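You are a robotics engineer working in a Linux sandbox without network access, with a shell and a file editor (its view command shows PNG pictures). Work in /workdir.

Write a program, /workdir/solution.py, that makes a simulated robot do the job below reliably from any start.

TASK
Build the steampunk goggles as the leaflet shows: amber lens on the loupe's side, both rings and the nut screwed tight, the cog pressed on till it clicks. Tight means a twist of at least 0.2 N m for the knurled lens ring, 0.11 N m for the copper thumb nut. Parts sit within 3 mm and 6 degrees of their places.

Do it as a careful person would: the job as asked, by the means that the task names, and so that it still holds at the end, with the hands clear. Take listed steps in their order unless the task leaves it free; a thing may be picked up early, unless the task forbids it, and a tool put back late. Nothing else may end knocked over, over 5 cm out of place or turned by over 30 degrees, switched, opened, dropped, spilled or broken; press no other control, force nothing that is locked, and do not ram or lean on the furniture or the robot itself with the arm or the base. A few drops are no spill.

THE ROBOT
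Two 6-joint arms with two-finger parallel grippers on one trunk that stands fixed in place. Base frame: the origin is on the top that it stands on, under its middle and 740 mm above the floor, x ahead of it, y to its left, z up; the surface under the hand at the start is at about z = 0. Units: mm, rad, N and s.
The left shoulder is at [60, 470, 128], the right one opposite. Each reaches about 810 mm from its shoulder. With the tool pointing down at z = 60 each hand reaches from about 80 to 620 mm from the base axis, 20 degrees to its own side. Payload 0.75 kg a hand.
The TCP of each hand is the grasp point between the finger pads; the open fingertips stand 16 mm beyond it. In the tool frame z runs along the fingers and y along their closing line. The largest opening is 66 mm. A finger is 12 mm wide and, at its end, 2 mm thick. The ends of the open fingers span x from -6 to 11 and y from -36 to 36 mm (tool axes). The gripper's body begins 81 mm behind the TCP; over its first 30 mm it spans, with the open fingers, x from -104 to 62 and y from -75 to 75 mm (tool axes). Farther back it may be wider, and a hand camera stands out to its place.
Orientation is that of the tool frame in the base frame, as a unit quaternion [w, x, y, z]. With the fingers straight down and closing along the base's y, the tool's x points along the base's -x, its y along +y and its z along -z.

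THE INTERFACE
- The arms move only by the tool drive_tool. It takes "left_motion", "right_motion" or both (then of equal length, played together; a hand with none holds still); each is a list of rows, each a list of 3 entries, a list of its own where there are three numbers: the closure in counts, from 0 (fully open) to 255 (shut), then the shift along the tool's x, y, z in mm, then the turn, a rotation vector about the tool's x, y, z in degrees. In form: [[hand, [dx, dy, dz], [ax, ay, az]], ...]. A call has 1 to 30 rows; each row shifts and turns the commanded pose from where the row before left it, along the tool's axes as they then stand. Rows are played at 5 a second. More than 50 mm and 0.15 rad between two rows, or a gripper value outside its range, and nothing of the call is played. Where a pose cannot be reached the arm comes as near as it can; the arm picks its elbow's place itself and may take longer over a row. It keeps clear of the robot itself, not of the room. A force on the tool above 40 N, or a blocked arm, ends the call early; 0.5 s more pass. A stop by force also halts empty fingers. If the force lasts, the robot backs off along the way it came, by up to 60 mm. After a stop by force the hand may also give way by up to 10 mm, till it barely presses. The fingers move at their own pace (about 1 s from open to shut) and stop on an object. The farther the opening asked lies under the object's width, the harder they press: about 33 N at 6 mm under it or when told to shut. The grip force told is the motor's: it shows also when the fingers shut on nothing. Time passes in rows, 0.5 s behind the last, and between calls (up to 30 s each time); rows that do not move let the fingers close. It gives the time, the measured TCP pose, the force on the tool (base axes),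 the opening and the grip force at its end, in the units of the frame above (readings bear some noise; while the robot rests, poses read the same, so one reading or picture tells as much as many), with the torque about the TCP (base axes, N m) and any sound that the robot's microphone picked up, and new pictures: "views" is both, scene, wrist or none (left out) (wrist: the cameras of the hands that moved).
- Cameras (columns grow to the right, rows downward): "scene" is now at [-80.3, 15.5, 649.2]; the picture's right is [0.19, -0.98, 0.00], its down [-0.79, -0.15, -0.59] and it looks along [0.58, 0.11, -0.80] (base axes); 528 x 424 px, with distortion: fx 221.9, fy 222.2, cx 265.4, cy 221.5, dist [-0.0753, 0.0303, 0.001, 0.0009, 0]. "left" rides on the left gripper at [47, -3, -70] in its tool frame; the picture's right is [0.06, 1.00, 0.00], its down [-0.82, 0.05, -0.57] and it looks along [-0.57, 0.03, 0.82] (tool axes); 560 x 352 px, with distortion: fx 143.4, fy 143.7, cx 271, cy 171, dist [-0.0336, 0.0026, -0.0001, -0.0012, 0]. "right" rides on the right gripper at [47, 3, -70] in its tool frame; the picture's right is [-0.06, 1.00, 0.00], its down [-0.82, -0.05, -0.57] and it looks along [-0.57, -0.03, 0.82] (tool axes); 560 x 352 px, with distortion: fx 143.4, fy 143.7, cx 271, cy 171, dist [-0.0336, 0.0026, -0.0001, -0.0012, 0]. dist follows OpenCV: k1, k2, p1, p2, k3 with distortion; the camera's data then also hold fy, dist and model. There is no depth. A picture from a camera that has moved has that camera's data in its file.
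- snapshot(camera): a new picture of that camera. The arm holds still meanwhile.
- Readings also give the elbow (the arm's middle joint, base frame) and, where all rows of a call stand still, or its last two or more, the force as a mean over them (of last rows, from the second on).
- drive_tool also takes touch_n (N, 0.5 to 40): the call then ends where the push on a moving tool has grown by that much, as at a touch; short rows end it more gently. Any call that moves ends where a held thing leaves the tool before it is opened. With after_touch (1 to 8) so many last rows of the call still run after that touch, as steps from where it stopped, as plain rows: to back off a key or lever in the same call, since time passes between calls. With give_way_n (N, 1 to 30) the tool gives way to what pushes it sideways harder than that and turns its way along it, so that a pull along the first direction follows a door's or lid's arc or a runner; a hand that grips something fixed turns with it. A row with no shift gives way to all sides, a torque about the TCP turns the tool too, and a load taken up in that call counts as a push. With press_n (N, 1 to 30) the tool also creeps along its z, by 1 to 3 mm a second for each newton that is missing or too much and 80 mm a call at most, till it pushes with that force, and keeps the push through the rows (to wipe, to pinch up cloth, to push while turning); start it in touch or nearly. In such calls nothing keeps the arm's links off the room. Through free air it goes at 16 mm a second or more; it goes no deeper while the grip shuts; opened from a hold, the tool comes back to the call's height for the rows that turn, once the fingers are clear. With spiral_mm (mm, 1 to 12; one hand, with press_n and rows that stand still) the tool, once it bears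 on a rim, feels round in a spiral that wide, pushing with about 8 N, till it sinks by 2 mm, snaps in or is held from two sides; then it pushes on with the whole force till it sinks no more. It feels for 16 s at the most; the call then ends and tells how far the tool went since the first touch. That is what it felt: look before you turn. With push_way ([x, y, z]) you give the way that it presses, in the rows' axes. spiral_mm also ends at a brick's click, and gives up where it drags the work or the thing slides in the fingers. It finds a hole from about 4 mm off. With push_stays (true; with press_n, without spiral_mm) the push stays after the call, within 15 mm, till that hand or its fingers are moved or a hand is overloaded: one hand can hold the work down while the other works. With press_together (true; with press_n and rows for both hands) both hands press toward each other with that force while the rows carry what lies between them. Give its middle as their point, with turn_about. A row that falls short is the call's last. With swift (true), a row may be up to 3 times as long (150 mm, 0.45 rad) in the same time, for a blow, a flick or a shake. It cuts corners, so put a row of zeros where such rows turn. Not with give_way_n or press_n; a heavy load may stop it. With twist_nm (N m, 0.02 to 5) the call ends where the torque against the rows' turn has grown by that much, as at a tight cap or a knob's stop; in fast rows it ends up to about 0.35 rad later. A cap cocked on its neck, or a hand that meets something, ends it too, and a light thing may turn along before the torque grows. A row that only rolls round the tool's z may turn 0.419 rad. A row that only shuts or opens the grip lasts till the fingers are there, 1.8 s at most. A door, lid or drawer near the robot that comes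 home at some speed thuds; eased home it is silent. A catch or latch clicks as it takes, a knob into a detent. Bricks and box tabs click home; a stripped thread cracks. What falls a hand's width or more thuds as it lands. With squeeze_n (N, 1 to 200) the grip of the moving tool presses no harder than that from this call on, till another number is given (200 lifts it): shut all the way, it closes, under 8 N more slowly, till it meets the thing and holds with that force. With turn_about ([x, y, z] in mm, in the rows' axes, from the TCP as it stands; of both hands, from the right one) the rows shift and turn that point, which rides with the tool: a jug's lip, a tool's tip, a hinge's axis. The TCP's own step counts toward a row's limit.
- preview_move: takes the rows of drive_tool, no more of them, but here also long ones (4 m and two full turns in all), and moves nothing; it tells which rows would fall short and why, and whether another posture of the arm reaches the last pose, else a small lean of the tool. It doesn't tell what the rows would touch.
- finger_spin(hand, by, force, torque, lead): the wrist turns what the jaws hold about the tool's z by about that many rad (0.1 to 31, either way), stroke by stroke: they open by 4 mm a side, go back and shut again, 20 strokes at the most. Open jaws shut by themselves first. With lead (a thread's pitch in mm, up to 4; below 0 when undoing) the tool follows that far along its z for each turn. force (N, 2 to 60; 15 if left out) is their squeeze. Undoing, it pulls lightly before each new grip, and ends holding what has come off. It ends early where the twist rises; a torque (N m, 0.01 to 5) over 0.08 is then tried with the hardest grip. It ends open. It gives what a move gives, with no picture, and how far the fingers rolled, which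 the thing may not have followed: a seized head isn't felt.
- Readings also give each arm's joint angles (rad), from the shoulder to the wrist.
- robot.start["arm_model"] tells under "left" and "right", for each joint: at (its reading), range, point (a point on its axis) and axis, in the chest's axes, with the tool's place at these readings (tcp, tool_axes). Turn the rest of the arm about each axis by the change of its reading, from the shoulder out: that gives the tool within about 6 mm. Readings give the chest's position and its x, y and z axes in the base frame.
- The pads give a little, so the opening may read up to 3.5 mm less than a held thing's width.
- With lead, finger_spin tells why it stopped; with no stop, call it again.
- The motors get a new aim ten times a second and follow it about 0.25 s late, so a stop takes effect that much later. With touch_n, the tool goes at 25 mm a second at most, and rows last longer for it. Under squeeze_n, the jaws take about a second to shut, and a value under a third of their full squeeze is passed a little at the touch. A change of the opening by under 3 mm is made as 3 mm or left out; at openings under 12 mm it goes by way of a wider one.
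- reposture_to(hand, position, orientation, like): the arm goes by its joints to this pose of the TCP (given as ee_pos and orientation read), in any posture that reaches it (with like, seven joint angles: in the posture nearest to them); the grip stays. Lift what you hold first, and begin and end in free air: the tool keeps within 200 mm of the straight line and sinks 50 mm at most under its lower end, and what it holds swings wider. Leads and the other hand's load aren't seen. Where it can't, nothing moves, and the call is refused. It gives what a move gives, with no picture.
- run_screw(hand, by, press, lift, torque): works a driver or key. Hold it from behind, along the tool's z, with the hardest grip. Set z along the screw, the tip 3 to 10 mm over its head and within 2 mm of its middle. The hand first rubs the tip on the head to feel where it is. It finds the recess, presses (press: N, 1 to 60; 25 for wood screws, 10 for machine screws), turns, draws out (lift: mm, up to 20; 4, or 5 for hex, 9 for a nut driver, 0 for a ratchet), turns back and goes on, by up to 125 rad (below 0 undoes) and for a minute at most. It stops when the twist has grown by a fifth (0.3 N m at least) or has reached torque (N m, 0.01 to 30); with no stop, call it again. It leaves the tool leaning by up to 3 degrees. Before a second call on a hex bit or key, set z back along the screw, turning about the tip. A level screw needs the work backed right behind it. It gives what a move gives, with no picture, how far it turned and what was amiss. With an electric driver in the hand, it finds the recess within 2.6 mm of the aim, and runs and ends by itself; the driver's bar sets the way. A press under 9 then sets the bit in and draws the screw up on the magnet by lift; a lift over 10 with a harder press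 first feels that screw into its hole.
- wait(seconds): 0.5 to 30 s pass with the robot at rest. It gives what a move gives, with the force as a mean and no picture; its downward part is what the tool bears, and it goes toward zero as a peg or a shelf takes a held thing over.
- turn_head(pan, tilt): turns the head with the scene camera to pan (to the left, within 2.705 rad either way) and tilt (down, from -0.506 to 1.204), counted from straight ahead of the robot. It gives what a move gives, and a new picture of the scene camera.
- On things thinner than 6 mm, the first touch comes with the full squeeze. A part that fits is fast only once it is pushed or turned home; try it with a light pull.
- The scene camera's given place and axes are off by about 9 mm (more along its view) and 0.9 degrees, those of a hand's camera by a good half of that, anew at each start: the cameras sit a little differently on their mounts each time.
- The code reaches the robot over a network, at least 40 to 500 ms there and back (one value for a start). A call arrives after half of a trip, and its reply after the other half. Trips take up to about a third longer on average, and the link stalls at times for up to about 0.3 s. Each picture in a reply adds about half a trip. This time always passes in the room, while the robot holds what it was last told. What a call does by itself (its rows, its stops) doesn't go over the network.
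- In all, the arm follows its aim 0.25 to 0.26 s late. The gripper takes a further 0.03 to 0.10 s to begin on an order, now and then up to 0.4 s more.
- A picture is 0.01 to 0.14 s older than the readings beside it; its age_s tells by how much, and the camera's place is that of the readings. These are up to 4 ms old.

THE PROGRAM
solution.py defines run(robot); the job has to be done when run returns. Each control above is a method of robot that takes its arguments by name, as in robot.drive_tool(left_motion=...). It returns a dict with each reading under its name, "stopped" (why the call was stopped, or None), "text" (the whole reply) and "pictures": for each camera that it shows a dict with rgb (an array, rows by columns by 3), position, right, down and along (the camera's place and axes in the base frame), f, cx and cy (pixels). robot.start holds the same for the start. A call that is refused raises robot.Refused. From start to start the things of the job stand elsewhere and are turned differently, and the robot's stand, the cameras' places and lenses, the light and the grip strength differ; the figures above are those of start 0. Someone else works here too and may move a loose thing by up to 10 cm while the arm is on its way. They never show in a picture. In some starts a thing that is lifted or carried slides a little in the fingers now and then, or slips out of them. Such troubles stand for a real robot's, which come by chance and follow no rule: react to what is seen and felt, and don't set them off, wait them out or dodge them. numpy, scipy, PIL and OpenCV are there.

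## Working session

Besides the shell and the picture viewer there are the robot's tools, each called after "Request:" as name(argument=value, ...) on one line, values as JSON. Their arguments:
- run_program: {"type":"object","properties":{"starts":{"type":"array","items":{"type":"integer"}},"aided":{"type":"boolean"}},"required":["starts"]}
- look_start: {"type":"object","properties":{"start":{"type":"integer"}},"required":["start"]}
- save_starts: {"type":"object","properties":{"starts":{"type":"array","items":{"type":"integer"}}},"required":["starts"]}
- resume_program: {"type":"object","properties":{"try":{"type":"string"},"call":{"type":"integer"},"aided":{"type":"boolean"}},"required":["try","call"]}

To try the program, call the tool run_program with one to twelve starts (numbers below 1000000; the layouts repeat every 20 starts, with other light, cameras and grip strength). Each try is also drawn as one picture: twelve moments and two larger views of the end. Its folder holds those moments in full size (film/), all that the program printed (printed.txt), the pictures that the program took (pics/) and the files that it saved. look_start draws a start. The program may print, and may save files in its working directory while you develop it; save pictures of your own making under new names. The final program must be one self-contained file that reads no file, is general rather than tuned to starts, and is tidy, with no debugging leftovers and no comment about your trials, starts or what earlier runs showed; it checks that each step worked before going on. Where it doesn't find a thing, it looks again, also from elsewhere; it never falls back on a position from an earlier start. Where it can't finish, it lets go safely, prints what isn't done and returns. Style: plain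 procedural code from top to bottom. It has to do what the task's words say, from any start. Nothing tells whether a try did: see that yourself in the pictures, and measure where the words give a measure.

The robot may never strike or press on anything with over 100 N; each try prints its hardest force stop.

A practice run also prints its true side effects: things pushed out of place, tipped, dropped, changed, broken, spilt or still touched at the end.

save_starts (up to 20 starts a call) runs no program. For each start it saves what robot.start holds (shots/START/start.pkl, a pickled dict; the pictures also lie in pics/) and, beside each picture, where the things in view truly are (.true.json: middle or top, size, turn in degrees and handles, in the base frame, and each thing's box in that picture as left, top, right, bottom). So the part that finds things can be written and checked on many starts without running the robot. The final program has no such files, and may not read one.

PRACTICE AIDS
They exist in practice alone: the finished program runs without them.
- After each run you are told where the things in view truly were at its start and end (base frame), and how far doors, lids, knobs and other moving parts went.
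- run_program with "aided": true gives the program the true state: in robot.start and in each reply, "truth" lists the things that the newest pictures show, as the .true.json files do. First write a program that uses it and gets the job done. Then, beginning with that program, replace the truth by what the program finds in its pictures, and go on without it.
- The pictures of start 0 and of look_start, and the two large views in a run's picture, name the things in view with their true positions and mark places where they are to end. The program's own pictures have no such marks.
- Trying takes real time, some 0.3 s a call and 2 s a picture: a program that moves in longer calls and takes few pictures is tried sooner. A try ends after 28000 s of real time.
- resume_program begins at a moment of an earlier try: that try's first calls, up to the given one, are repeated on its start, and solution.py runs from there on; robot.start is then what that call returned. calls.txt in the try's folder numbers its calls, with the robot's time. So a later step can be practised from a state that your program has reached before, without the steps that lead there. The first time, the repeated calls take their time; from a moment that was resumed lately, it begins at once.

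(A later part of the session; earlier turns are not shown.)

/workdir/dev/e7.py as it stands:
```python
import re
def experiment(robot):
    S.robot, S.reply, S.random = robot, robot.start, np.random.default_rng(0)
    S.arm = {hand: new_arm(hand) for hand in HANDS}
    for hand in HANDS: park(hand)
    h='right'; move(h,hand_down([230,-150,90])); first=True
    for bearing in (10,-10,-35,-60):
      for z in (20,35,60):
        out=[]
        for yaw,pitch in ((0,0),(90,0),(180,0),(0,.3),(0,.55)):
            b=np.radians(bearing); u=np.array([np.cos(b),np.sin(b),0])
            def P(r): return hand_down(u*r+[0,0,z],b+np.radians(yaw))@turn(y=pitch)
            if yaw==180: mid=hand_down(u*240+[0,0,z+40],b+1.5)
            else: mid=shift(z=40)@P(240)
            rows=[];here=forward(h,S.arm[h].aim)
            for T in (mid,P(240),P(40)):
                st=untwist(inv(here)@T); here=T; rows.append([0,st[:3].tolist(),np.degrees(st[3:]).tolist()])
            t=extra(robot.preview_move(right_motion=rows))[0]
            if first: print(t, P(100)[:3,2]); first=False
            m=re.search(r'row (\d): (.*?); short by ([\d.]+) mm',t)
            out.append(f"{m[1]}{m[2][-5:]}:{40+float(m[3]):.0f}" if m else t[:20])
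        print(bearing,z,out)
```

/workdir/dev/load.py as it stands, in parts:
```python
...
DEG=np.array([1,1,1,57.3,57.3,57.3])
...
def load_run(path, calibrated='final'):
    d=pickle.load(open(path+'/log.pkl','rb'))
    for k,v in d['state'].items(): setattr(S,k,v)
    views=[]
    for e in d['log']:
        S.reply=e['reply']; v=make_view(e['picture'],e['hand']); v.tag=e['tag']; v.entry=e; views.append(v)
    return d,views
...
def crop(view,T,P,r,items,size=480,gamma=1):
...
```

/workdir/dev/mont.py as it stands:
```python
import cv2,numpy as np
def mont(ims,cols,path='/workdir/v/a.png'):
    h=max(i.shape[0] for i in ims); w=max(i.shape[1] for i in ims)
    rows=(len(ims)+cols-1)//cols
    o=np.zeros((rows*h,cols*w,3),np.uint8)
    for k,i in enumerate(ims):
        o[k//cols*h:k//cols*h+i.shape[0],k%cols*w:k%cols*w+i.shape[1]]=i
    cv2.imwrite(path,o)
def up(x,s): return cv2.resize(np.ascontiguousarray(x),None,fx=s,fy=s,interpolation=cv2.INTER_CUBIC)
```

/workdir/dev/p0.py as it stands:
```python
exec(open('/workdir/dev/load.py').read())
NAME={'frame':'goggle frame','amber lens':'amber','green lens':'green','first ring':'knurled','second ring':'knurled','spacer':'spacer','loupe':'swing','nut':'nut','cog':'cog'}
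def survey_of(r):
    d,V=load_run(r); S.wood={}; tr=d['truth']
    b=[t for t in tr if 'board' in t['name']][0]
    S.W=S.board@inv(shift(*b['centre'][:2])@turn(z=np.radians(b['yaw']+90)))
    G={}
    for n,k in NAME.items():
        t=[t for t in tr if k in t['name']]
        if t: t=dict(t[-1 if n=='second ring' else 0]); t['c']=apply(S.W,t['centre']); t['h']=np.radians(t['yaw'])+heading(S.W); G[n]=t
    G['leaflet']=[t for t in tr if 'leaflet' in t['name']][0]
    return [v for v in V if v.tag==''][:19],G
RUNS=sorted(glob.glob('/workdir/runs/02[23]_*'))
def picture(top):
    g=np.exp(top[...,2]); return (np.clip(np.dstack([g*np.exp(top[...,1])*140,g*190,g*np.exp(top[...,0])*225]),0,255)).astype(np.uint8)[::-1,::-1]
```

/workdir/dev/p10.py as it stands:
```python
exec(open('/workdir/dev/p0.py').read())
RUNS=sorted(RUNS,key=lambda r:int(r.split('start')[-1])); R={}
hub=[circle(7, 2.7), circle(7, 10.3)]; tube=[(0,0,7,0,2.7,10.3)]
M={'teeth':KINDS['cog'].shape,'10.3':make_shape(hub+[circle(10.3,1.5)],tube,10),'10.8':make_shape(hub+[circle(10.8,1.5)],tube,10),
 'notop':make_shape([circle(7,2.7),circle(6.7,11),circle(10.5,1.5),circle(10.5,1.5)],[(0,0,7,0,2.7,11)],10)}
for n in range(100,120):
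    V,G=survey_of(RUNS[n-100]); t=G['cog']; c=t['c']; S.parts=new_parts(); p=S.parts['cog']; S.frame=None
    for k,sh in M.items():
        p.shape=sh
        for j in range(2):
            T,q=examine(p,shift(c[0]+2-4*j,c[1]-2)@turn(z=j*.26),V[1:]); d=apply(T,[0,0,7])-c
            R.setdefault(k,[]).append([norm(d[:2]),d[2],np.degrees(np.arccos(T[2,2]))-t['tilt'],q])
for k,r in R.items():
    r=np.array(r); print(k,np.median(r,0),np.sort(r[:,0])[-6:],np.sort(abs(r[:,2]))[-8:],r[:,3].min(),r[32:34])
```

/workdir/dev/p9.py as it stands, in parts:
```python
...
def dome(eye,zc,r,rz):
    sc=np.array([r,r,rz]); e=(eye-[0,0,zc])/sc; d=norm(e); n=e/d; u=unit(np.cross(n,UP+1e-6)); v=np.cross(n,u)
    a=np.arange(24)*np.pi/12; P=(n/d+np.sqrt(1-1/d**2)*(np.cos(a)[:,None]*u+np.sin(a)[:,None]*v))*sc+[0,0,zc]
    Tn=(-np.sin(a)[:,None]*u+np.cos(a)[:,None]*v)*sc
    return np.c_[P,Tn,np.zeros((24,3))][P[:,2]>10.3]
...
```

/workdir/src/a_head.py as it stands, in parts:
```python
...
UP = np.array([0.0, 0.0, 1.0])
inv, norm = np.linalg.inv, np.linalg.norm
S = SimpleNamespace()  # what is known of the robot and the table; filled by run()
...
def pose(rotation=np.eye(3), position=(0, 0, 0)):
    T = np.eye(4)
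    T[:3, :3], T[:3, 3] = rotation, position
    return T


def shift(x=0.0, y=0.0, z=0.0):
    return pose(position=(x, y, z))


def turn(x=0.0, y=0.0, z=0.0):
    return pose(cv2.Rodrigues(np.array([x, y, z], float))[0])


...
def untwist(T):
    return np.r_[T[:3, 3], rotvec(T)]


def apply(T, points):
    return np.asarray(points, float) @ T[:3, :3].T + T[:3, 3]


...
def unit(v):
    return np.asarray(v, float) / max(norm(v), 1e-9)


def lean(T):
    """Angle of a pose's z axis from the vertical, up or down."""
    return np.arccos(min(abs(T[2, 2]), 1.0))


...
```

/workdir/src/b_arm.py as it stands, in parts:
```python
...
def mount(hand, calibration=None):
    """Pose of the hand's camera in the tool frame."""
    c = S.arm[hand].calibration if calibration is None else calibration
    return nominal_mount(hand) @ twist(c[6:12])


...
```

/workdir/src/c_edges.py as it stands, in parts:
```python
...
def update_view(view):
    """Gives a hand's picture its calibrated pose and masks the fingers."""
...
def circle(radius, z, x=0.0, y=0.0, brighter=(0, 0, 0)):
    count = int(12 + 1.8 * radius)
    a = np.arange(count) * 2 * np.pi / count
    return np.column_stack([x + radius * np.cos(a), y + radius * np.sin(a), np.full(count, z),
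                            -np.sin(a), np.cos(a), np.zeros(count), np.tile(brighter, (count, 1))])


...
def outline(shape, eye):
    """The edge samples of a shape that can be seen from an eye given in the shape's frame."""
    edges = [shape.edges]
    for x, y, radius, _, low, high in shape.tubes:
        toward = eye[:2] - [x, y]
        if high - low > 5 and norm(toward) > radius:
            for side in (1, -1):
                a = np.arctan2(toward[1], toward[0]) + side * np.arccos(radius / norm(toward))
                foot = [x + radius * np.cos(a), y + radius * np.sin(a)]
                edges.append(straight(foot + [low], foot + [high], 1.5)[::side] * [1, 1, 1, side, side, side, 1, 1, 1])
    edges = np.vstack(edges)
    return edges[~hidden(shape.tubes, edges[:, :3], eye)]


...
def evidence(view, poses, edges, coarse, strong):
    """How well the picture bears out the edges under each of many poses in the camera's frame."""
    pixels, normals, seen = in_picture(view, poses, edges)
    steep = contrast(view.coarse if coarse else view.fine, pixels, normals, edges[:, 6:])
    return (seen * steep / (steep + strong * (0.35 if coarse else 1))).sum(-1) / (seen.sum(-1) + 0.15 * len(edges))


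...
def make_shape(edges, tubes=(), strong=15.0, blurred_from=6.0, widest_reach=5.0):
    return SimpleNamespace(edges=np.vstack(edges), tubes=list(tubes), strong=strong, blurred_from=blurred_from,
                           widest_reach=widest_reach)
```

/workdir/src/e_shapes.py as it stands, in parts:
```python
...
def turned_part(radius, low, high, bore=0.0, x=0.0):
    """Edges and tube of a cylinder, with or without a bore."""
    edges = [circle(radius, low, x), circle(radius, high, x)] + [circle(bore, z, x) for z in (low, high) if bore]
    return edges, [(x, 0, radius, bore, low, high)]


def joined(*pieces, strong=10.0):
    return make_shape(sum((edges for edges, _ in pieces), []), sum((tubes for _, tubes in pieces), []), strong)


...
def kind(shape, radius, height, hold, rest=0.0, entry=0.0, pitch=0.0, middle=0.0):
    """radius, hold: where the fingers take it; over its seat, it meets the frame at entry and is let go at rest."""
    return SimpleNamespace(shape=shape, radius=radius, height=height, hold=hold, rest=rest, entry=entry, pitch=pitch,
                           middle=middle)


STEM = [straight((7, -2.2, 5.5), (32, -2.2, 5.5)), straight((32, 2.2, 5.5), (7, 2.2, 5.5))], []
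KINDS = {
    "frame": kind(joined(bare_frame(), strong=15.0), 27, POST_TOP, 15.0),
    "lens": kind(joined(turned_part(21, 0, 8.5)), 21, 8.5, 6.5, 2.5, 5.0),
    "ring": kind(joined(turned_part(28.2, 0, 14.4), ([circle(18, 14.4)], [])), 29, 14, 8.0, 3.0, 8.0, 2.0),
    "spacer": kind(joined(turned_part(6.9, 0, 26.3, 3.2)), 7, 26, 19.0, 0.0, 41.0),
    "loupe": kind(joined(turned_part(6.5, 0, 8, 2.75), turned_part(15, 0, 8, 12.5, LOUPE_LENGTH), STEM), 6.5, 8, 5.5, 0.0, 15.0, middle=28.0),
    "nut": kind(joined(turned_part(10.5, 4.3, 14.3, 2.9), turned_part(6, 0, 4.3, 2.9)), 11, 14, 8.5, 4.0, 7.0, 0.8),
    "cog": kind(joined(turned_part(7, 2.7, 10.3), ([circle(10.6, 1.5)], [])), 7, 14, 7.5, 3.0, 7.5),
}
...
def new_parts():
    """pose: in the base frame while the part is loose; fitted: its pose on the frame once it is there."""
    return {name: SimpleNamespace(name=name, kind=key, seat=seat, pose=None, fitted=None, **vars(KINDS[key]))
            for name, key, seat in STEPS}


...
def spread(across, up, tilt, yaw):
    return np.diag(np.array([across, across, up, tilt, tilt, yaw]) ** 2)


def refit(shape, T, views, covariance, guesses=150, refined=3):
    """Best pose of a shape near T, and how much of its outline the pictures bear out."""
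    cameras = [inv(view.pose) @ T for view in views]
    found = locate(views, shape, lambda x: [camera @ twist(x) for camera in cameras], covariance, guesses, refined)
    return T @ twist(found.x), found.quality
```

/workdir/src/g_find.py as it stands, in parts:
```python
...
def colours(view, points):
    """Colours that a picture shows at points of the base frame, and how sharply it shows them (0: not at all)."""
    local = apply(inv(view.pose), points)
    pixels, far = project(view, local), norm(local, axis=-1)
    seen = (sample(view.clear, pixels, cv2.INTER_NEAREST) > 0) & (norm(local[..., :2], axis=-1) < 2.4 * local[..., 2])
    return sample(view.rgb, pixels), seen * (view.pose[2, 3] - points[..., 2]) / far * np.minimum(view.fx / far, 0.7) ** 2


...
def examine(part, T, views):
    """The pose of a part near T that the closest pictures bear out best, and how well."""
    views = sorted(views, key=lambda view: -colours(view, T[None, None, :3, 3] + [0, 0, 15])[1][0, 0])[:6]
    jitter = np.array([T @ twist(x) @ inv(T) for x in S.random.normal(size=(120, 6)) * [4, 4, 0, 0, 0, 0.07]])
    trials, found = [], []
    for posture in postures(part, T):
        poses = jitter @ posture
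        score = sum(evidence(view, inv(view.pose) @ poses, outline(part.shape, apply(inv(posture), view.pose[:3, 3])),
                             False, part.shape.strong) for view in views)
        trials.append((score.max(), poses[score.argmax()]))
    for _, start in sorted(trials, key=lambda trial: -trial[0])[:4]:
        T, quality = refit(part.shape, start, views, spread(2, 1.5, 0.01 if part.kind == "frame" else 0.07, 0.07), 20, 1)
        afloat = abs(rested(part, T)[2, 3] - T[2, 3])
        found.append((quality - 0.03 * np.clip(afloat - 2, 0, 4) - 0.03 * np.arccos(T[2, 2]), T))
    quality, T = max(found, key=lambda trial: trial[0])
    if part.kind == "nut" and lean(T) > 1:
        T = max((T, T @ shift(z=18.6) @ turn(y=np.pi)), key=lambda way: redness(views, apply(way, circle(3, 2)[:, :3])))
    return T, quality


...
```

```bash
cd /workdir; cat > dev/p11.py <<'E'
exec(open('/workdir/dev/p0.py').read())
RUNS=sorted(RUNS,key=lambda r:int(r.split('start')[-1])); ims=[]
V,G=survey_of(RUNS[16]); c=G['cog']['c']; S.parts=new_parts(); p=S.parts['cog']; S.frame=None
W=sorted(V[1:], key=lambda view: -colours(view, c[None,None])[1][0, 0])[:6]
T=shift(*c)@turn(y=-np.radians(29))@shift(z=-7)
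ims+=[crop(v,np.eye(4),c,24,[(p.shape,T)],260,.8) for v in W]
T,q=refit(p.shape,T,W,spread(2,1.5,.07,.07),200); print(q,apply(T,[0,0,7])-c,lean(T))
ims+=[crop(v,np.eye(4),c,24,[(p.shape,T)],260,.8) for v in W]
T,q=examine(p,shift(c[0],c[1]),V[1:]); print(q,apply(T,[0,0,7])-c,lean(T))
ims+=[crop(v,np.eye(4),c,24,[(p.shape,T)],260,.8) for v in W]
mont(ims,6)
E
python3 dev/p11.py
```

```text
0.3531681802568084 [ 0.34  0.58 -1.83] 0.42386535310966705
0.30877708250635794 [ 4.13 -1.69  0.04] 1.5682079282294366
```

View /workdir/v/a.png

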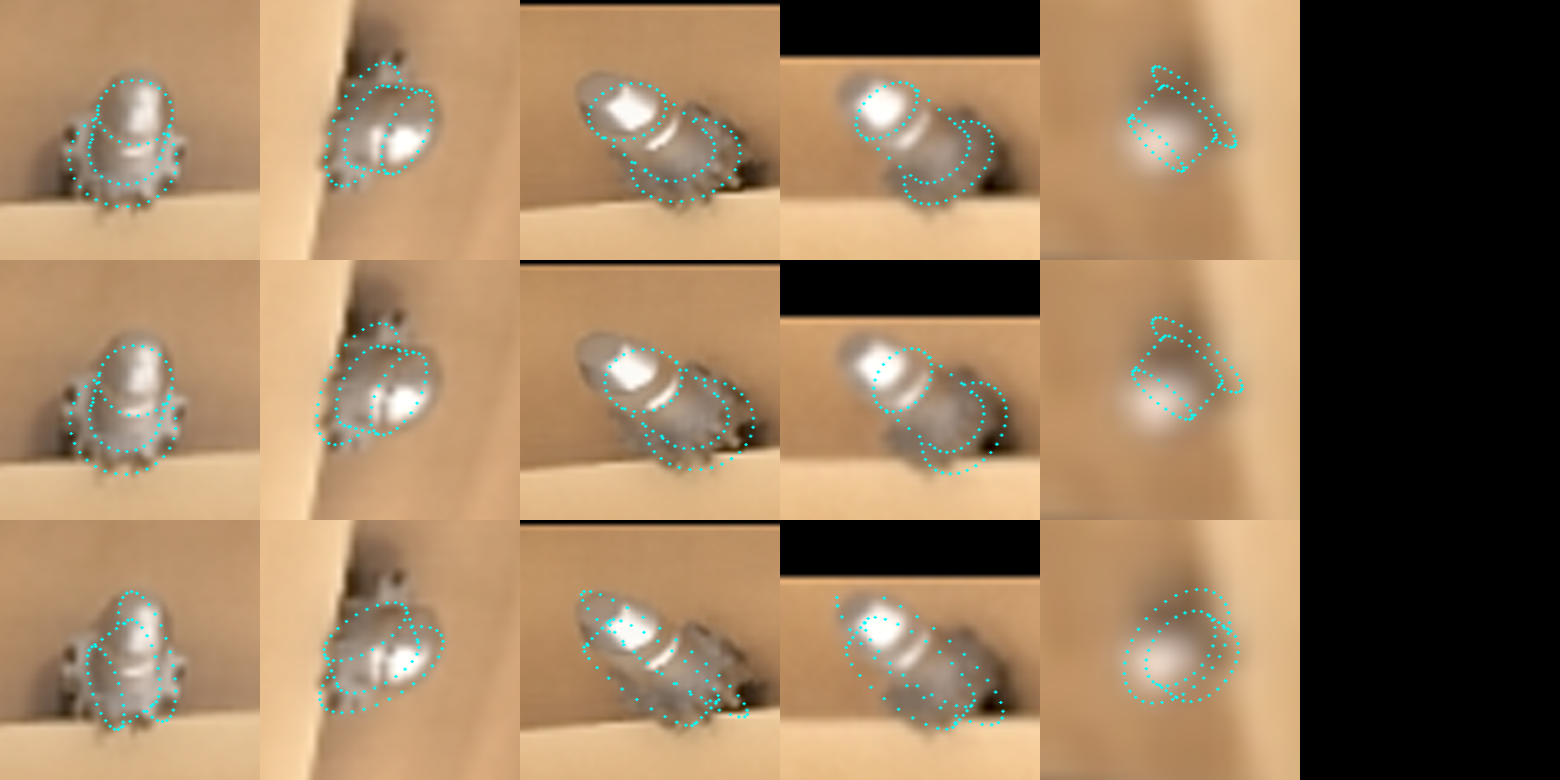

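```bash
cd /workdir; python3 - <<'E'
p='/workdir/src/c_edges.py'; s=open(p).read()
s=s.replace('''    for x, y, radius, _, low, high in shape.tubes:
        toward = eye[:2] - [x, y]
        if high - low > 5 and''','''    for x, y, radius, inner, low, high in shape.tubes:
        toward = eye[:2] - [x, y]
        if inner < 0:
            ray = unit(eye - [x, y, high])
            level = unit(np.cross(UP, ray))
            axes, arc = np.array([level, np.cross(ray, level), ray]), circle(radius, 0)
            arc = np.column_stack([arc[:, :3] @ axes + [x, y, high], arc[:, 3:6] @ axes, arc[:, 6:]])
            edges.append(arc[arc[:, 2] > high - 1])
        if high - low > 4.5 and''')
s=s.replace('"""The edge samples of a shape that can be seen from an eye given in the shape\'s frame."""','"""The edge samples of a shape that an eye in its frame can see. A tube with a bore below zero ends in a dome."""')
open(p,'w').write(s)
p='/workdir/src/g_find.py'; s=open(p).read()
s=s.replace('''views, spread(2, 1.5, 0.01 if part.kind == "frame" else 0.07, 0.07), 20, 1)''','''views, spread(1.5, 1, 0.01 if part.kind == "frame" else 0.05, 0.05), 60, 2)''')
open(p,'w').write(s)
p='/workdir/dev/p10.py'; s=open(p).read()
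i=s.index("M={"); j=s.index("for n in range")
s=s[:i]+'''W_=circle(10.6,1.5)
M={'old':KINDS['cog'].shape,'dome':make_shape([circle(7,2.7),W_],[(0,0,6.9,-1,2.7,7.4)],10),
 'rim':make_shape([circle(7,2.7),circle(7,8.5),W_],[(0,0,6.9,-1,2.7,7.4)],10),
 'w2':make_shape([circle(7,2.7),W_,W_],[(0,0,6.9,-1,2.7,7.4)],10)}
import sys; M={k:M[k] for k in sys.argv[1:]}
'''+s[j:]
open(p,'w').write(s)
E
(python3 dev/p10.py old dome > /tmp/a.txt &  python3 dev/p10.py rim w2 >/tmp/b.txt; wait); cat /tmp/a.txt /tmp/b.txt
```

```text
old [0.43 0.54 2.26 0.47] [1.53 2.19 2.54 2.69 2.7  4.23] [ 5.16  5.25  5.59  6.01  7.3   7.62 11.82 62.89] 0.29133777378093595 [[  4.23  -0.1   62.89   0.34]
 [  1.28  -3.36 -11.82   0.29]]
dome [0.54 1.15 2.76 0.49] [1.28 1.33 1.62 3.6  4.86 5.85] [ 5.2   5.5   7.63 21.64 22.42 24.5  61.19 61.71] 0.31005678329189185 [[ 4.86 -0.35 61.19  0.35]
 [ 5.85  0.73 61.71  0.31]]
rim [0.57 0.85 2.4  0.47] [1.46 1.66 2.55 2.73 3.04 3.19] [ 6.    6.12  8.17  9.51 11.72 11.81 13.81 26.61] 0.35340394654711926 [[  1.37  -0.88 -11.72   0.37]
 [  1.08  -2.23  -4.46   0.38]]
w2 [0.65 1.13 3.84 0.49] [1.37 1.44 1.5  1.69 1.7  3.51] [ 6.98  7.03  8.18 10.74 10.78 13.9  14.43 21.6 ] 0.34720429569414873 [[ 1.5   1.41 -5.27  0.39]
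 [ 1.3  -2.68 -4.22  0.35]]
```

```bash
cd /workdir; cat > dev/p12.py <<'E'
exec(open('/workdir/dev/p0.py').read())
RUNS=sorted(RUNS,key=lambda r:int(r.split('start')[-1])); D=[]
for n in (100,101,102,105,106,107,109,110,111,112,117,118,119):
    V,G=survey_of(RUNS[n-100]); t=G['cog']; c=t['c']
    if t['tilt']>1: continue
    W=sorted(V[1:], key=lambda view: -colours(view, c[None,None])[1][0, 0])[:5]
    for v in W: v.coarse=v.fine
    D.append((W,shift(c[0],c[1],t['foot_top_z'][0]+.4)))
def ev(edges,tubes):
    sh=make_shape(edges,tubes,10)
    return np.mean([evidence(v,(inv(v.pose)@T)[None],outline(sh,apply(inv(T),v.pose[:3,3])),False,10)[0] for W,T in D for v in W])
print('circles, rows z, cols r'); rs=np.arange(4,12.6,.5); print(rs)
for z in np.arange(0,13,1.): print(z,np.array([ev([circle(r,z)],[(0,0,6.6,0,2.7,7.4)] if z<7 else []) for r in rs]))
print('dome'); rs=np.arange(5,8.1,.5); print(rs)
for z in np.arange(6,11.1,1.): print(z,np.array([ev([circle(1,-500)],[(0,0,r,-1,z-1,z)]) for r in rs]))
E
python3 dev/p12.py
```

```text
circles, rows z, cols r
[ 4.   4.5  5.   5.5  6.   6.5  7.   7.5  8.   8.5  9.   9.5 10.  10.5 11.  11.5 12.  12.5]
0.0 [0.59 0.58 0.59 0.59 0.57 0.56 0.54 0.53 0.53 0.54 0.54 0.55 0.56 0.56 0.56 0.56 0.55 0.53]
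1.0 [0.59 0.59 0.59 0.59 0.59 0.57 0.54 0.52 0.52 0.52 0.53 0.55 0.56 0.56 0.57 0.56 0.56 0.54]
2.0 [0.6  0.6  0.6  0.59 0.6  0.59 0.56 0.52 0.5  0.51 0.52 0.54 0.55 0.56 0.57 0.57 0.56 0.55]
3.0 [0.6  0.6  0.6  0.6  0.6  0.6  0.58 0.55 0.5  0.49 0.51 0.54 0.55 0.56 0.56 0.56 0.55 0.54]
4.0 [0.6  0.6  0.6  0.6  0.6  0.59 0.59 0.57 0.53 0.49 0.49 0.52 0.55 0.56 0.56 0.56 0.54 0.52]
5.0 [0.6  0.6  0.6  0.6  0.6  0.59 0.58 0.57 0.54 0.5  0.5  0.52 0.54 0.55 0.56 0.55 0.53 0.51]
6.0 [0.6  0.6  0.6  0.6  0.6  0.59 0.57 0.56 0.54 0.51 0.51 0.52 0.53 0.54 0.54 0.53 0.51 0.49]
7.0 [0.51 0.51 0.51 0.53 0.54 0.56 0.56 0.55 0.54 0.51 0.5  0.5  0.51 0.51 0.5  0.49 0.47 0.44]
8.0 [0.53 0.51 0.51 0.52 0.53 0.54 0.55 0.55 0.54 0.52 0.5  0.5  0.49 0.48 0.47 0.46 0.44 0.42]
9.0 [0.55 0.52 0.5  0.5  0.52 0.53 0.55 0.55 0.53 0.51 0.49 0.48 0.47 0.46 0.44 0.43 0.41 0.4 ]
10.0 [0.57 0.53 0.48 0.49 0.52 0.54 0.55 0.55 0.52 0.48 0.47 0.46 0.45 0.43 0.42 0.4  0.39 0.38]
11.0 [0.57 0.53 0.48 0.48 0.52 0.55 0.56 0.54 0.49 0.45 0.43 0.42 0.41 0.41 0.4  0.39 0.38 0.37]
12.0 [0.58 0.54 0.5  0.48 0.51 0.53 0.53 0.5  0.47 0.43 0.41 0.4  0.39 0.38 0.38 0.37 0.36 0.35]
dome
[5.  5.5 6.  6.5 7.  7.5 8. ]
6.0 [0.39 0.39 0.39 0.39 0.4  0.4  0.4 ]
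7.0 [0.39 0.39 0.39 0.39 0.41 0.41 0.4 ]
8.0 [0.38 0.37 0.38 0.4  0.41 0.4  0.38]
9.0 [0.37 0.37 0.39 0.4  0.4  0.38 0.35]
10.0 [0.37 0.38 0.39 0.39 0.38 0.36 0.32]
11.0 [0.37 0.37 0.38 0.38 0.36 0.33 0.31]
```

```bash
cd /workdir; python3 - <<'E'
import re
for r in ('021_start22','020_start22'):
    L=open(f'runs/{r}/calls.txt').read().split('\n'); print(len(L)); print('\n'.join(l[:150] for l in L[100:104]))
print(open('runs/021_start22/printed.txt').read()[:7000])
E
grep -n "press\|snap" dev/e7.py dev/e6.py | head -20
```

```text
737
101 133.2 s drive_tool
102 134.9 s drive_tool
103 136.0 s drive_tool
104 136.1 s snapshot
167
101 134.7 s snapshot
102 136.3 s drive_tool
103 137.6 s drive_tool
104 138.8 s drive_tool
65s plan amber lens left 0.88 yaw [-76.55 -74.55] 0.0
72s amber lens seen [ 0.15 -0.05  0.29 -0.22  0.38  0.  ] 0.84
79s  gripped [-0.39  0.05  0.6 ] F[ 0.2 -4.2  4. ] M[ 0.13 -0.05  0.06] w40.3 g33.5 []
80s  held amber lens [ 1.4   0.03 19.16] [-1.2   0.06 -0.05  0.03 -0.74  0.02] [0.76 0.8 ]
87s  held amber lens [ 1.42  0.03 19.15] [-1.14  0.06 -0.06  0.03 -1.02  0.02] [0.7  0.74]
87s  frame [ 0.05  0.45 -0.16 -0.02 -0.01 -0.11] 0.61
92s  held amber lens [ 1.37 -0.02 19.12] [-1.18  0.01 -0.09  0.04 -1.17 -0.01] [0.68 0.75]
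92s  frame [ 0.2  -0.38 -0.54 -0.02 -0.02  0.11] 0.51
104s  hover True [0.41 0.23 0.9 ]
111s  lowered -0.9 [0.43 0.77 0.91] F[-2.8  6.2  5.4] M[-0.04  0.07  0.04] w40.3 g32.9 []
116s  frame [-0.14 -0.04  0.   -0.01 -0.01 -0.09] 0.47
116s plan first ring left 0.12 yaw [-41.55 -79.64] 0.0
125s first ring seen [ 0.47 -0.    0.36 -0.26  0.16 -0.  ] 0.65
135s  gripped [-0.62  0.6  -0.71] F[-2.4  0.8  0.3] M[0.09 0.06 0.03] w56.0 g32.7 []
136s  held first ring [ 2.14  0.01 21.24] [ 0.15 -0.01  0.02 -0.08  0.22 -0.  ] [0.54 0.53]
143s  held first ring [ 2.35 -0.2  21.19] [ 0.3  -0.24 -0.03 -0.22  0.65 -0.  ] [0.52 0.58]
143s  frame [-0.15  0.42 -0.75  0.04 -0.07 -0.3 ] 0.63
146s  held first ring [ 2.22 -0.23 21.24] [ 0.28 -0.27  0.02 -0.21 -0.13 -0.01] [0.57 0.61]
146s  frame [-2.23  3.19  0.11  0.05  0.03 -0.09] 0.42
155s  hover True [-0.56  0.01  0.9 ]
162s  lowered 4.3 [ 0.32  0.38 -4.3 ] F[-1.   1.1  7.8] M[0.08 0.13 0.13] w56.0 g32.8 []
164s  held first ring [ 3.37  0.18 19.87] [ 1.29  0.18 -1.36  0.07  0.78 -0.02] [0.55 0.64]
164s  frame [-0.99 -0.2   1.04 -0.1  -0.   -1.27] 0.54
167s  hover True [-0.22 -0.13  0.67]
174s  lowered 1.3 [-0.   -0.57 -1.32] F[ 1.5 -3.8 11.8] M[0.3  0.14 0.16] w56.0 g32.4 []
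179s  frame [ 0.77  0.17 -0.06 -0.05  0.   -0.77] 0.51
206s hold 7.677021267250222 F[ 1.4 -2.3 10.7] M[-0.06  0.22  0.  ] w0.0 g26.1 []
218s  frame [0.25 0.54 0.32 0.12 0.04 0.3 ] 0.49
222s  regrip [0.31 0.27 1.43] F[-1.1 -1.5  2.8] M[0.08 0.09 0.1 ] w56.3 g32.7 []
239s  stroke 0.8:0.22 1.6:0.18 2.4:0.14 3.2:0.18 4.0:0.15 4.8:0.12 5.5:0.12 [ 0.15 -0.11  3.45]
249s  frame [ 0.27  0.21  0.32 -0.11  0.01  0.04] 0.49
254s  regrip [0.02 0.03 0.36] F[-0.9 -7.4  0.4] M[ 0.26 -0.08  0.07] w56.3 g33.3 []
280s  stroke 6.3:0.17 6.5:0.22 6.8:0.17 7.0:0.16 7.3:0.19 7.5:0.14 7.8:0.19 8.1:0.18 8.3:0.14 8.6:0.15 8.8:0.17 9.1:0.27 9.1:0.29 9.2:0.36 9.3:0.45 9.4:0.50 9.5:0.49 9.5:0.66 [ 1.41 -0.09  2.1 ]
291s  frame [-1.    0.32  0.13  0.03  0.07 -0.84] 0.49
291s True
291s plan spacer left 0.12 yaw [-76.55 -82.55] 0.0
308s spacer seen [-0.54 -0.23  0.21  0.62 -0.08 -0.  ] 0.71
326s  gripped [ 2.69  0.85 -0.75] F[  4.1 -10.9   4.5] M[0.2  0.05 0.08] w17.9 g33.0 []
the fingers missed the spacer
{'name': 'black loupe spacer', 'centre': [284.0, -30.0, 22.0], 'size': [14.0, 14.0, 26.0], 'yaw': -146.0, 'tilt': 0, 'foot_top_z': [9.0, 35.0]}
335s plan spacer left 0.12 yaw [-70.55 -67.55] 0.0
346s spacer seen [ 0.15 -0.04 -0.01  0.59 -0.16  0.  ] 0.69
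359s  gripped [ 5.6   1.79 -0.68] F[ 0.8 -2.3  8. ] M[0.16 0.14 0.07] w18.9 g33.3 []
the fingers missed the spacer
{'name': 'black loupe spacer', 'centre': [283.0, -31.0, 22.0], 'size': [14.0, 14.0, 26.0], 'yaw': -140.0, 'tilt': 0, 'foot_top_z': [9.0, 35.0]}
367s plan spacer left 0.12 yaw [-64.55 -67.55] 0.0
378s spacer seen [ 0.38  0.17 -0.17  0.44 -0.27 -0.  ] 0.68
391s  gripped [ 2.37  0.82 -0.63] F[0.8 0.4 0. ] M[-0.03 -0.08  0.07] w12.2 g32.7 []
392s  held spacer [ 0.97 -0.02 32.12] [-0.73 -0.02 -0.01  0.08  0.07  0.  ] [0.52 0.52]
395s  held spacer [ 0.98 -0.02 32.12] [-0.72 -0.01 -0.01  0.1   0.1   0.  ] [0.49 0.49]
395s  frame [-1.56 -2.94  0.74  0.02 -0.04  0.06] 0.14
395s  frame [ 5.09  4.8  -0.09  0.02  0.12  9.21] 0.64
398s  held spacer [ 0.97  0.09 32.12] [-0.72  0.07 -0.01  0.02  0.06 -0.01] [0.44 0.44]
398s  frame [-0.17 -0.13 -0.12  0.01  0.    0.42] 0.6
402s  hover True [ 0.31  0.12 -0.6 ]
414s  lowered -1.1 [0.08 0.39 1.11] F[  6.2 -17.6  -1. ] M[0.12 0.08 0.11] w12.2 g32.3 []
421s  frame [-0.41  0.84  0.18  0.04 -0.03 -0.1 ] 0.49
421s plan loupe right 0.79 yaw [122.45 -25.38] 0.0
435s loupe seen [-0.15 -0.28  0.68 -0.   -0.53  0.49] 0.52
441s  gripped [-0.3   0.38 -0.43] F[1.5 0.9 2.6] M[-0.06  0.11  0.05] w12.5 g33.3 []
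442s  held loupe [ 2.28  0.1  18.49] [ 0.05  0.12 -0.02  0.08 -0.85 -3.49] [0.39 0.43]
450s  held loupe [ 2.4   0.01 18.49] [ 0.09  0.05 -0.02  0.13 -0.04 -4.4 ] [0.5  0.46]
450s  frame [ 0.44  0.24 -0.08 -0.11 -0.09 -0.93] 0.47
456s  held loupe [ 2.55  0.03 18.47] [ 0.24  0.05 -0.04 -0.08 -0.06 -4.49] [0.59 0.48]
456s  frame [-0.32 -0.36 -0.48 -0.07  0.09  0.99] 0.6
460s  hover True [-0.18 -0.54 -0.26]
480s  lowered 0.4 [-0.83 -0.41 -0.38] F[1.4 1.5 7.6] M[-0.12  0.01  0.17] w12.5 g33.4 []
486s  frame [-0.01  0.04  0.47 -0.02 -0.14  0.43] 0.52
486s plan nut right 0.06 yaw [-0.55 67.46] 0.0
493s nut seen [-0.65  0.68  1.02 -0.47 -0.01 -0.  ] 0.64
500s  gripped [-0.79 -0.36 -0.39] F[-1.4 -0.3  2.7] M[-0.08  0.02  0.13] w20.8 g33.2 []
501s  held nut [ 2.4   0.12 21.5 ] [ 0.55  0.1   0.01  0.01  0.2  -0.01] [0.59 0.59]
507s  held nut [ 2.53  0.11 21.49] [ 0.65  0.09  0.    0.05  0.31 -0.01] [0.69 0.7 ]
507s  frame [-0.17 -0.1  -0.31  0.16 -0.05 -0.16] 0.45
510s  held nut [ 2.52  0.1  21.49] [ 0.63  0.09  0.    0.02  0.42 -0.01] [0.7  0.73]
510s  frame [-0.02 -0.09  0.71 -0.07  0.04  0.4 ] 0.42
513s  hover True [-0.05 -0.01  0.38]
523s  lowered 0.3 [ 0.31 -0.18 -0.29] F[-2.7 -6.3  3.5] M[ 0.03 -0.09  0.16] w20.8 g32.9 []
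528s  frame [ 0.67  0.16  0.17  0.05 -0.   -0.98] 0.48
555s hold 6.339310258140673 F[-1.  -2.6  8.4] M[-0.27  0.29  0.09] w0.0 g24.9 []
566s  frame [-0.3   0.19 -0.82  0.05 -0.03 -0.37] 0.47
570s  regrip [-0.22 -0.17  1.2 ] F[-0.3 -2.7  0.8] M[ 0.15 -0.16  0.04] w20.8 g33.5 []
587s  stroke 0.8:0.18 1.6:0.14 2.4:0.12 3.2:0.13 4.0:0.09 4.8:0.19 5.5:0.15 [-0.27 -0.88  2.12]
597s  frame [ 0.37  0.58 -0.18 -0.01 -0.03 -0.04] 0.5
601s  regrip [0.18 0.25 2.46] F[1.7 5.3 3.9] M[-0.1   0.    0.07] w20.5 g32.9 []
618s  stroke 6.3:0.14 7.1:0.13 7.9:0.06 8.7:0.16 9.5:0.19 10.3:0.11 11.0:0.17 [-0.14 -0.31  3.28]
628s  frame [ 0.21 -0.02 -0.04  0.03  0.01 -0.02] 0.48
634s  regrip [-0.15 -0.52  0.39] F[-0.4  1.3  2.1] M[-0.09  0.02  0.11] w20.8 g32.8 []
651s  stroke 11.8:0.12 12.6:0.10 13.4:0.11 14.2:0.14 15.0:0.09 15.8:0.14 16.5:0.14 [ 0.3  -0.65  1.18]
662s  frame [ 0.15  0.06  0.2  -0.02  0.02 -0.15] 0.47
668s  regrip [-0.02 -0.37  0.3 ] F[3.5 6.  2.5] M[-0.14 -0.04  0.13] w20.2 g33.0 []
685s  stroke 17.3:0.11 18.1:0.11 18.9:0.13 19.7:0.16 20.5:0.11 21.3:0.17 22.0:0.12/-0(0.5) [-0.1  -0.87  1.21]
695s  frame [ 0.18  0.17 -0.16 -0.01 -0.02  0.03] 0.46
700s  regrip [ 0.71  0.18 -0.02] F[-3.1 -6.   0.6] M[ 0.12  0.   -0.03] w20.8 g33.1 []
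736s  stroke 22.3:0.11/3(0.4) 22.5:0.16/-4(0.3) 22.8:0.14/-17(0.3) 23.0:0.12/-1(0.3) 23.3:0.14/-1(0.4) 23.5:0.12/-1(0.3) 23.8:0.19/-5(0.3) 24.0:0.15/-1(0.3) 24.3:0.13/-5(0.3) 24.5:0.17/-18(0.2) 24.8:0.16/4(0.3) 25.0:0.17/0(0.4) 25.3:0.13/4(0.3) 25.5:0.15/1(0.5)
dev/e6.py:7:            t=[t for t in S.robot.snapshot(camera='scene')['truth'] if t['name']==TRUTH_NAME[p.name]][0]; print(t)
dev/e6.py:24:    say('press',' '.join(out)); snapshot(h); let_go(h,wide(p)); see_frame(h)
dev/e6.py:25:    move(h,shift(z=30)@tool(h)); snapshot(h)
```

```bash
cd /workdir; cat dev/e6.py; grep -l "snap" runs/0[12]*/printed.txt; grep -h -B8 "snap" runs/01[5-9]*/printed.txt | cut -c1-600 | tail -14
```

```text
def install(p):
    for k in range(3):
        try: return install1(p)
        except Trouble as e:
            print(e)
            for h in HANDS: S.arm[h].holding=None; grip(h,OPEN); park(h)
            t=[t for t in S.robot.snapshot(camera='scene')['truth'] if t['name']==TRUTH_NAME[p.name]][0]; print(t)
            p.pose = S.W @ shift(*t['centre'][:2], t['foot_top_z'][0]) @ turn(z=np.radians(t['yaw'])) @ shift(-28*(p.name=='loupe'))
    raise Trouble('x')
def install1(p,hands=HANDS):
    w=plan(p,[(shift(z=p.rest+.5)@S.frame.pose@T,0) for T in spun(p.seat,p)],hands)
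    say('plan',p.name,w.hand,round(w.cost,2),'yaw',np.degrees([heading(-p.pose@w.hold),heading(-w.target@w.hold)]),round(lean(w.target@w.hold),2))
    seat=inv(S.frame.pose)@shift(z=-p.rest-.5)@w.target
    take(p,w.hand,w.hold); put_on(w.hand,seat); return w.hand
def experiment(robot):
    begin(robot); from_truth()
    for n in ('spacer','loupe','nut'):
        p=S.parts[n]; h=install(p); let_go(h,wide(p)); see_frame(h)
    say(screw(S.parts['nut'],.3))
    p=S.parts['cog']; h=install(p); out=[]; G=tool(h)
    for f in range(4,36,3):
        steer(h,shift(z=tool(h)[2,3]-G[2,3])@G,f,False); out.append(f"{f}:{S.reply[h+'_ft_force'][2]}/{tool(h)[2,3]-G[2,3]:.1f}"+''.join(extra(S.reply)))
        if extra(S.reply): break
    say('press',' '.join(out)); snapshot(h); let_go(h,wide(p)); see_frame(h)
    move(h,shift(z=30)@tool(h)); snapshot(h)
runs/014_start2/printed.txt
runs/019_start22/printed.txt
616s  held cog [ 3.09  0.06 16.72] [ 1.2   0.01 -3.06 -0.01  0.71 -0.02] [0.35 0.47]
616s  frame [-0.2   0.1  -0.93  0.08 -0.04 -0.47] 0.31
621s  hover True [0.51 0.21 0.8 ]
628s  lowered 2.5 [ 0.35  0.14 -2.51] F[ 1.6  2.8 10.9] M[-0.18  0.11  0.13] w12.8 g32.8 []
630s  held cog [ 3.21  0.07 16.76] [ 0.1   0.01  0.04 -0.    0.26  0.01] [0.5  0.51]
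630s  frame [ 0.39  1.16  0.24 -0.   -0.03  0.17] 0.31
634s  hover True [0.41 0.36 0.37]
640s  lowered 2.1 [ 0.15  0.29 -2.14] F[-3.4 -9.5  7.5] M[ 0.03 -0.07  0.11] w12.8 g33.1 []
645s press 4:8.7/0.0 7:11.5/0.0 10:14.7/-0.4 13:18.6/-0.9heard: snap
```

```bash
cd /workdir; python3 - <<'E'
p='/workdir/src/e_shapes.py'; s=open(p).read()
s=s.replace('kind(joined(turned_part(7, 2.7, 10.3), ([circle(10.6, 1.5)], []))','kind(joined(COG)')
s=s.replace('KINDS = {','COG = [circle(10.8, 2), circle(7, 3), circle(7, 9.5)], [(0, 0, 7, -1, 2.7, 7.7)]\nKINDS = {')
open(p,'w').write(s)
E
cat > dev/p13.py <<'E'
exec(open('/workdir/dev/load.py').read())
d,V=load_run('runs/019_start22'); sh=KINDS['cog'].shape; ims=[]
W=[v for v in V if v.tag.startswith('cog')]; print([(v.tag,round(v.opening)) for v in W])
t=[t for t in d['truth'] if 'cog' in t['name']][0]; T0=S.W@shift(*t['centre'][:2],t['foot_top_z'][0])
for v in W: 
    S.arm[v.hand].calibration=v.entry['calibration']; update_view(v)
T,q=refit(sh,T0,W[:2],spread(3,.8,.02,.01)); print(untwist(inv(T0)@T)*DEG,q)
ims+=[crop(v,T,[0,0,6],22,[(sh,T)],390,.7) for v in W[:2]]
H=shift(2,0,12.5+7.5)@turn(y=np.pi)
for v in W[2:]:
    if v.opening>20: continue
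    v2=SimpleNamespace(**vars(v)); v2.pose=mount(v.hand)
    T,q=refit(sh,H,[v2],np.diag(np.square([3,.3,3,.01,.2,.01]))); print(T[:3,3],lean(T),q,refit(sh,H,[v2],np.diag(np.square([1.2,.3,.15,.01,.02,.01])))[1])
    ims+=[crop(v2,T,[0,0,6],22,[(sh,T)],390,.6)]
mont(ims,4)
E
python3 dev/p13.py
```

```text
[('cog take', 66), ('cog take', 66), ('cog take', 13), ('cog put', 13), ('cog put', 13), ('cog put', 13), ('cog put', 13), ('cog put', 30), ('cog put', 30)]
[ 0.47  1.26  0.52 -0.17  0.13 -0.  ] 0.5513143420184154
[ 1.31 -0.01 20.81] 0.025058323239677875 0.5278327450866548 0.5161992539897531
[ 2.25 -0.07 19.81] 0.06425313989200071 0.3488881588865575 0.337573153637042
[ 1.57  0.03 18.65] 0.0582094332702249 0.4648659582557882 0.4093468415309335
[ 1.98 -0.04 18.91] 0.027690349537690583 0.41794292067825217 0.4150036506701804
[ 1.1  -0.   19.78] 0.044060849015685626 0.5409822628870842 0.4988640252882824
```

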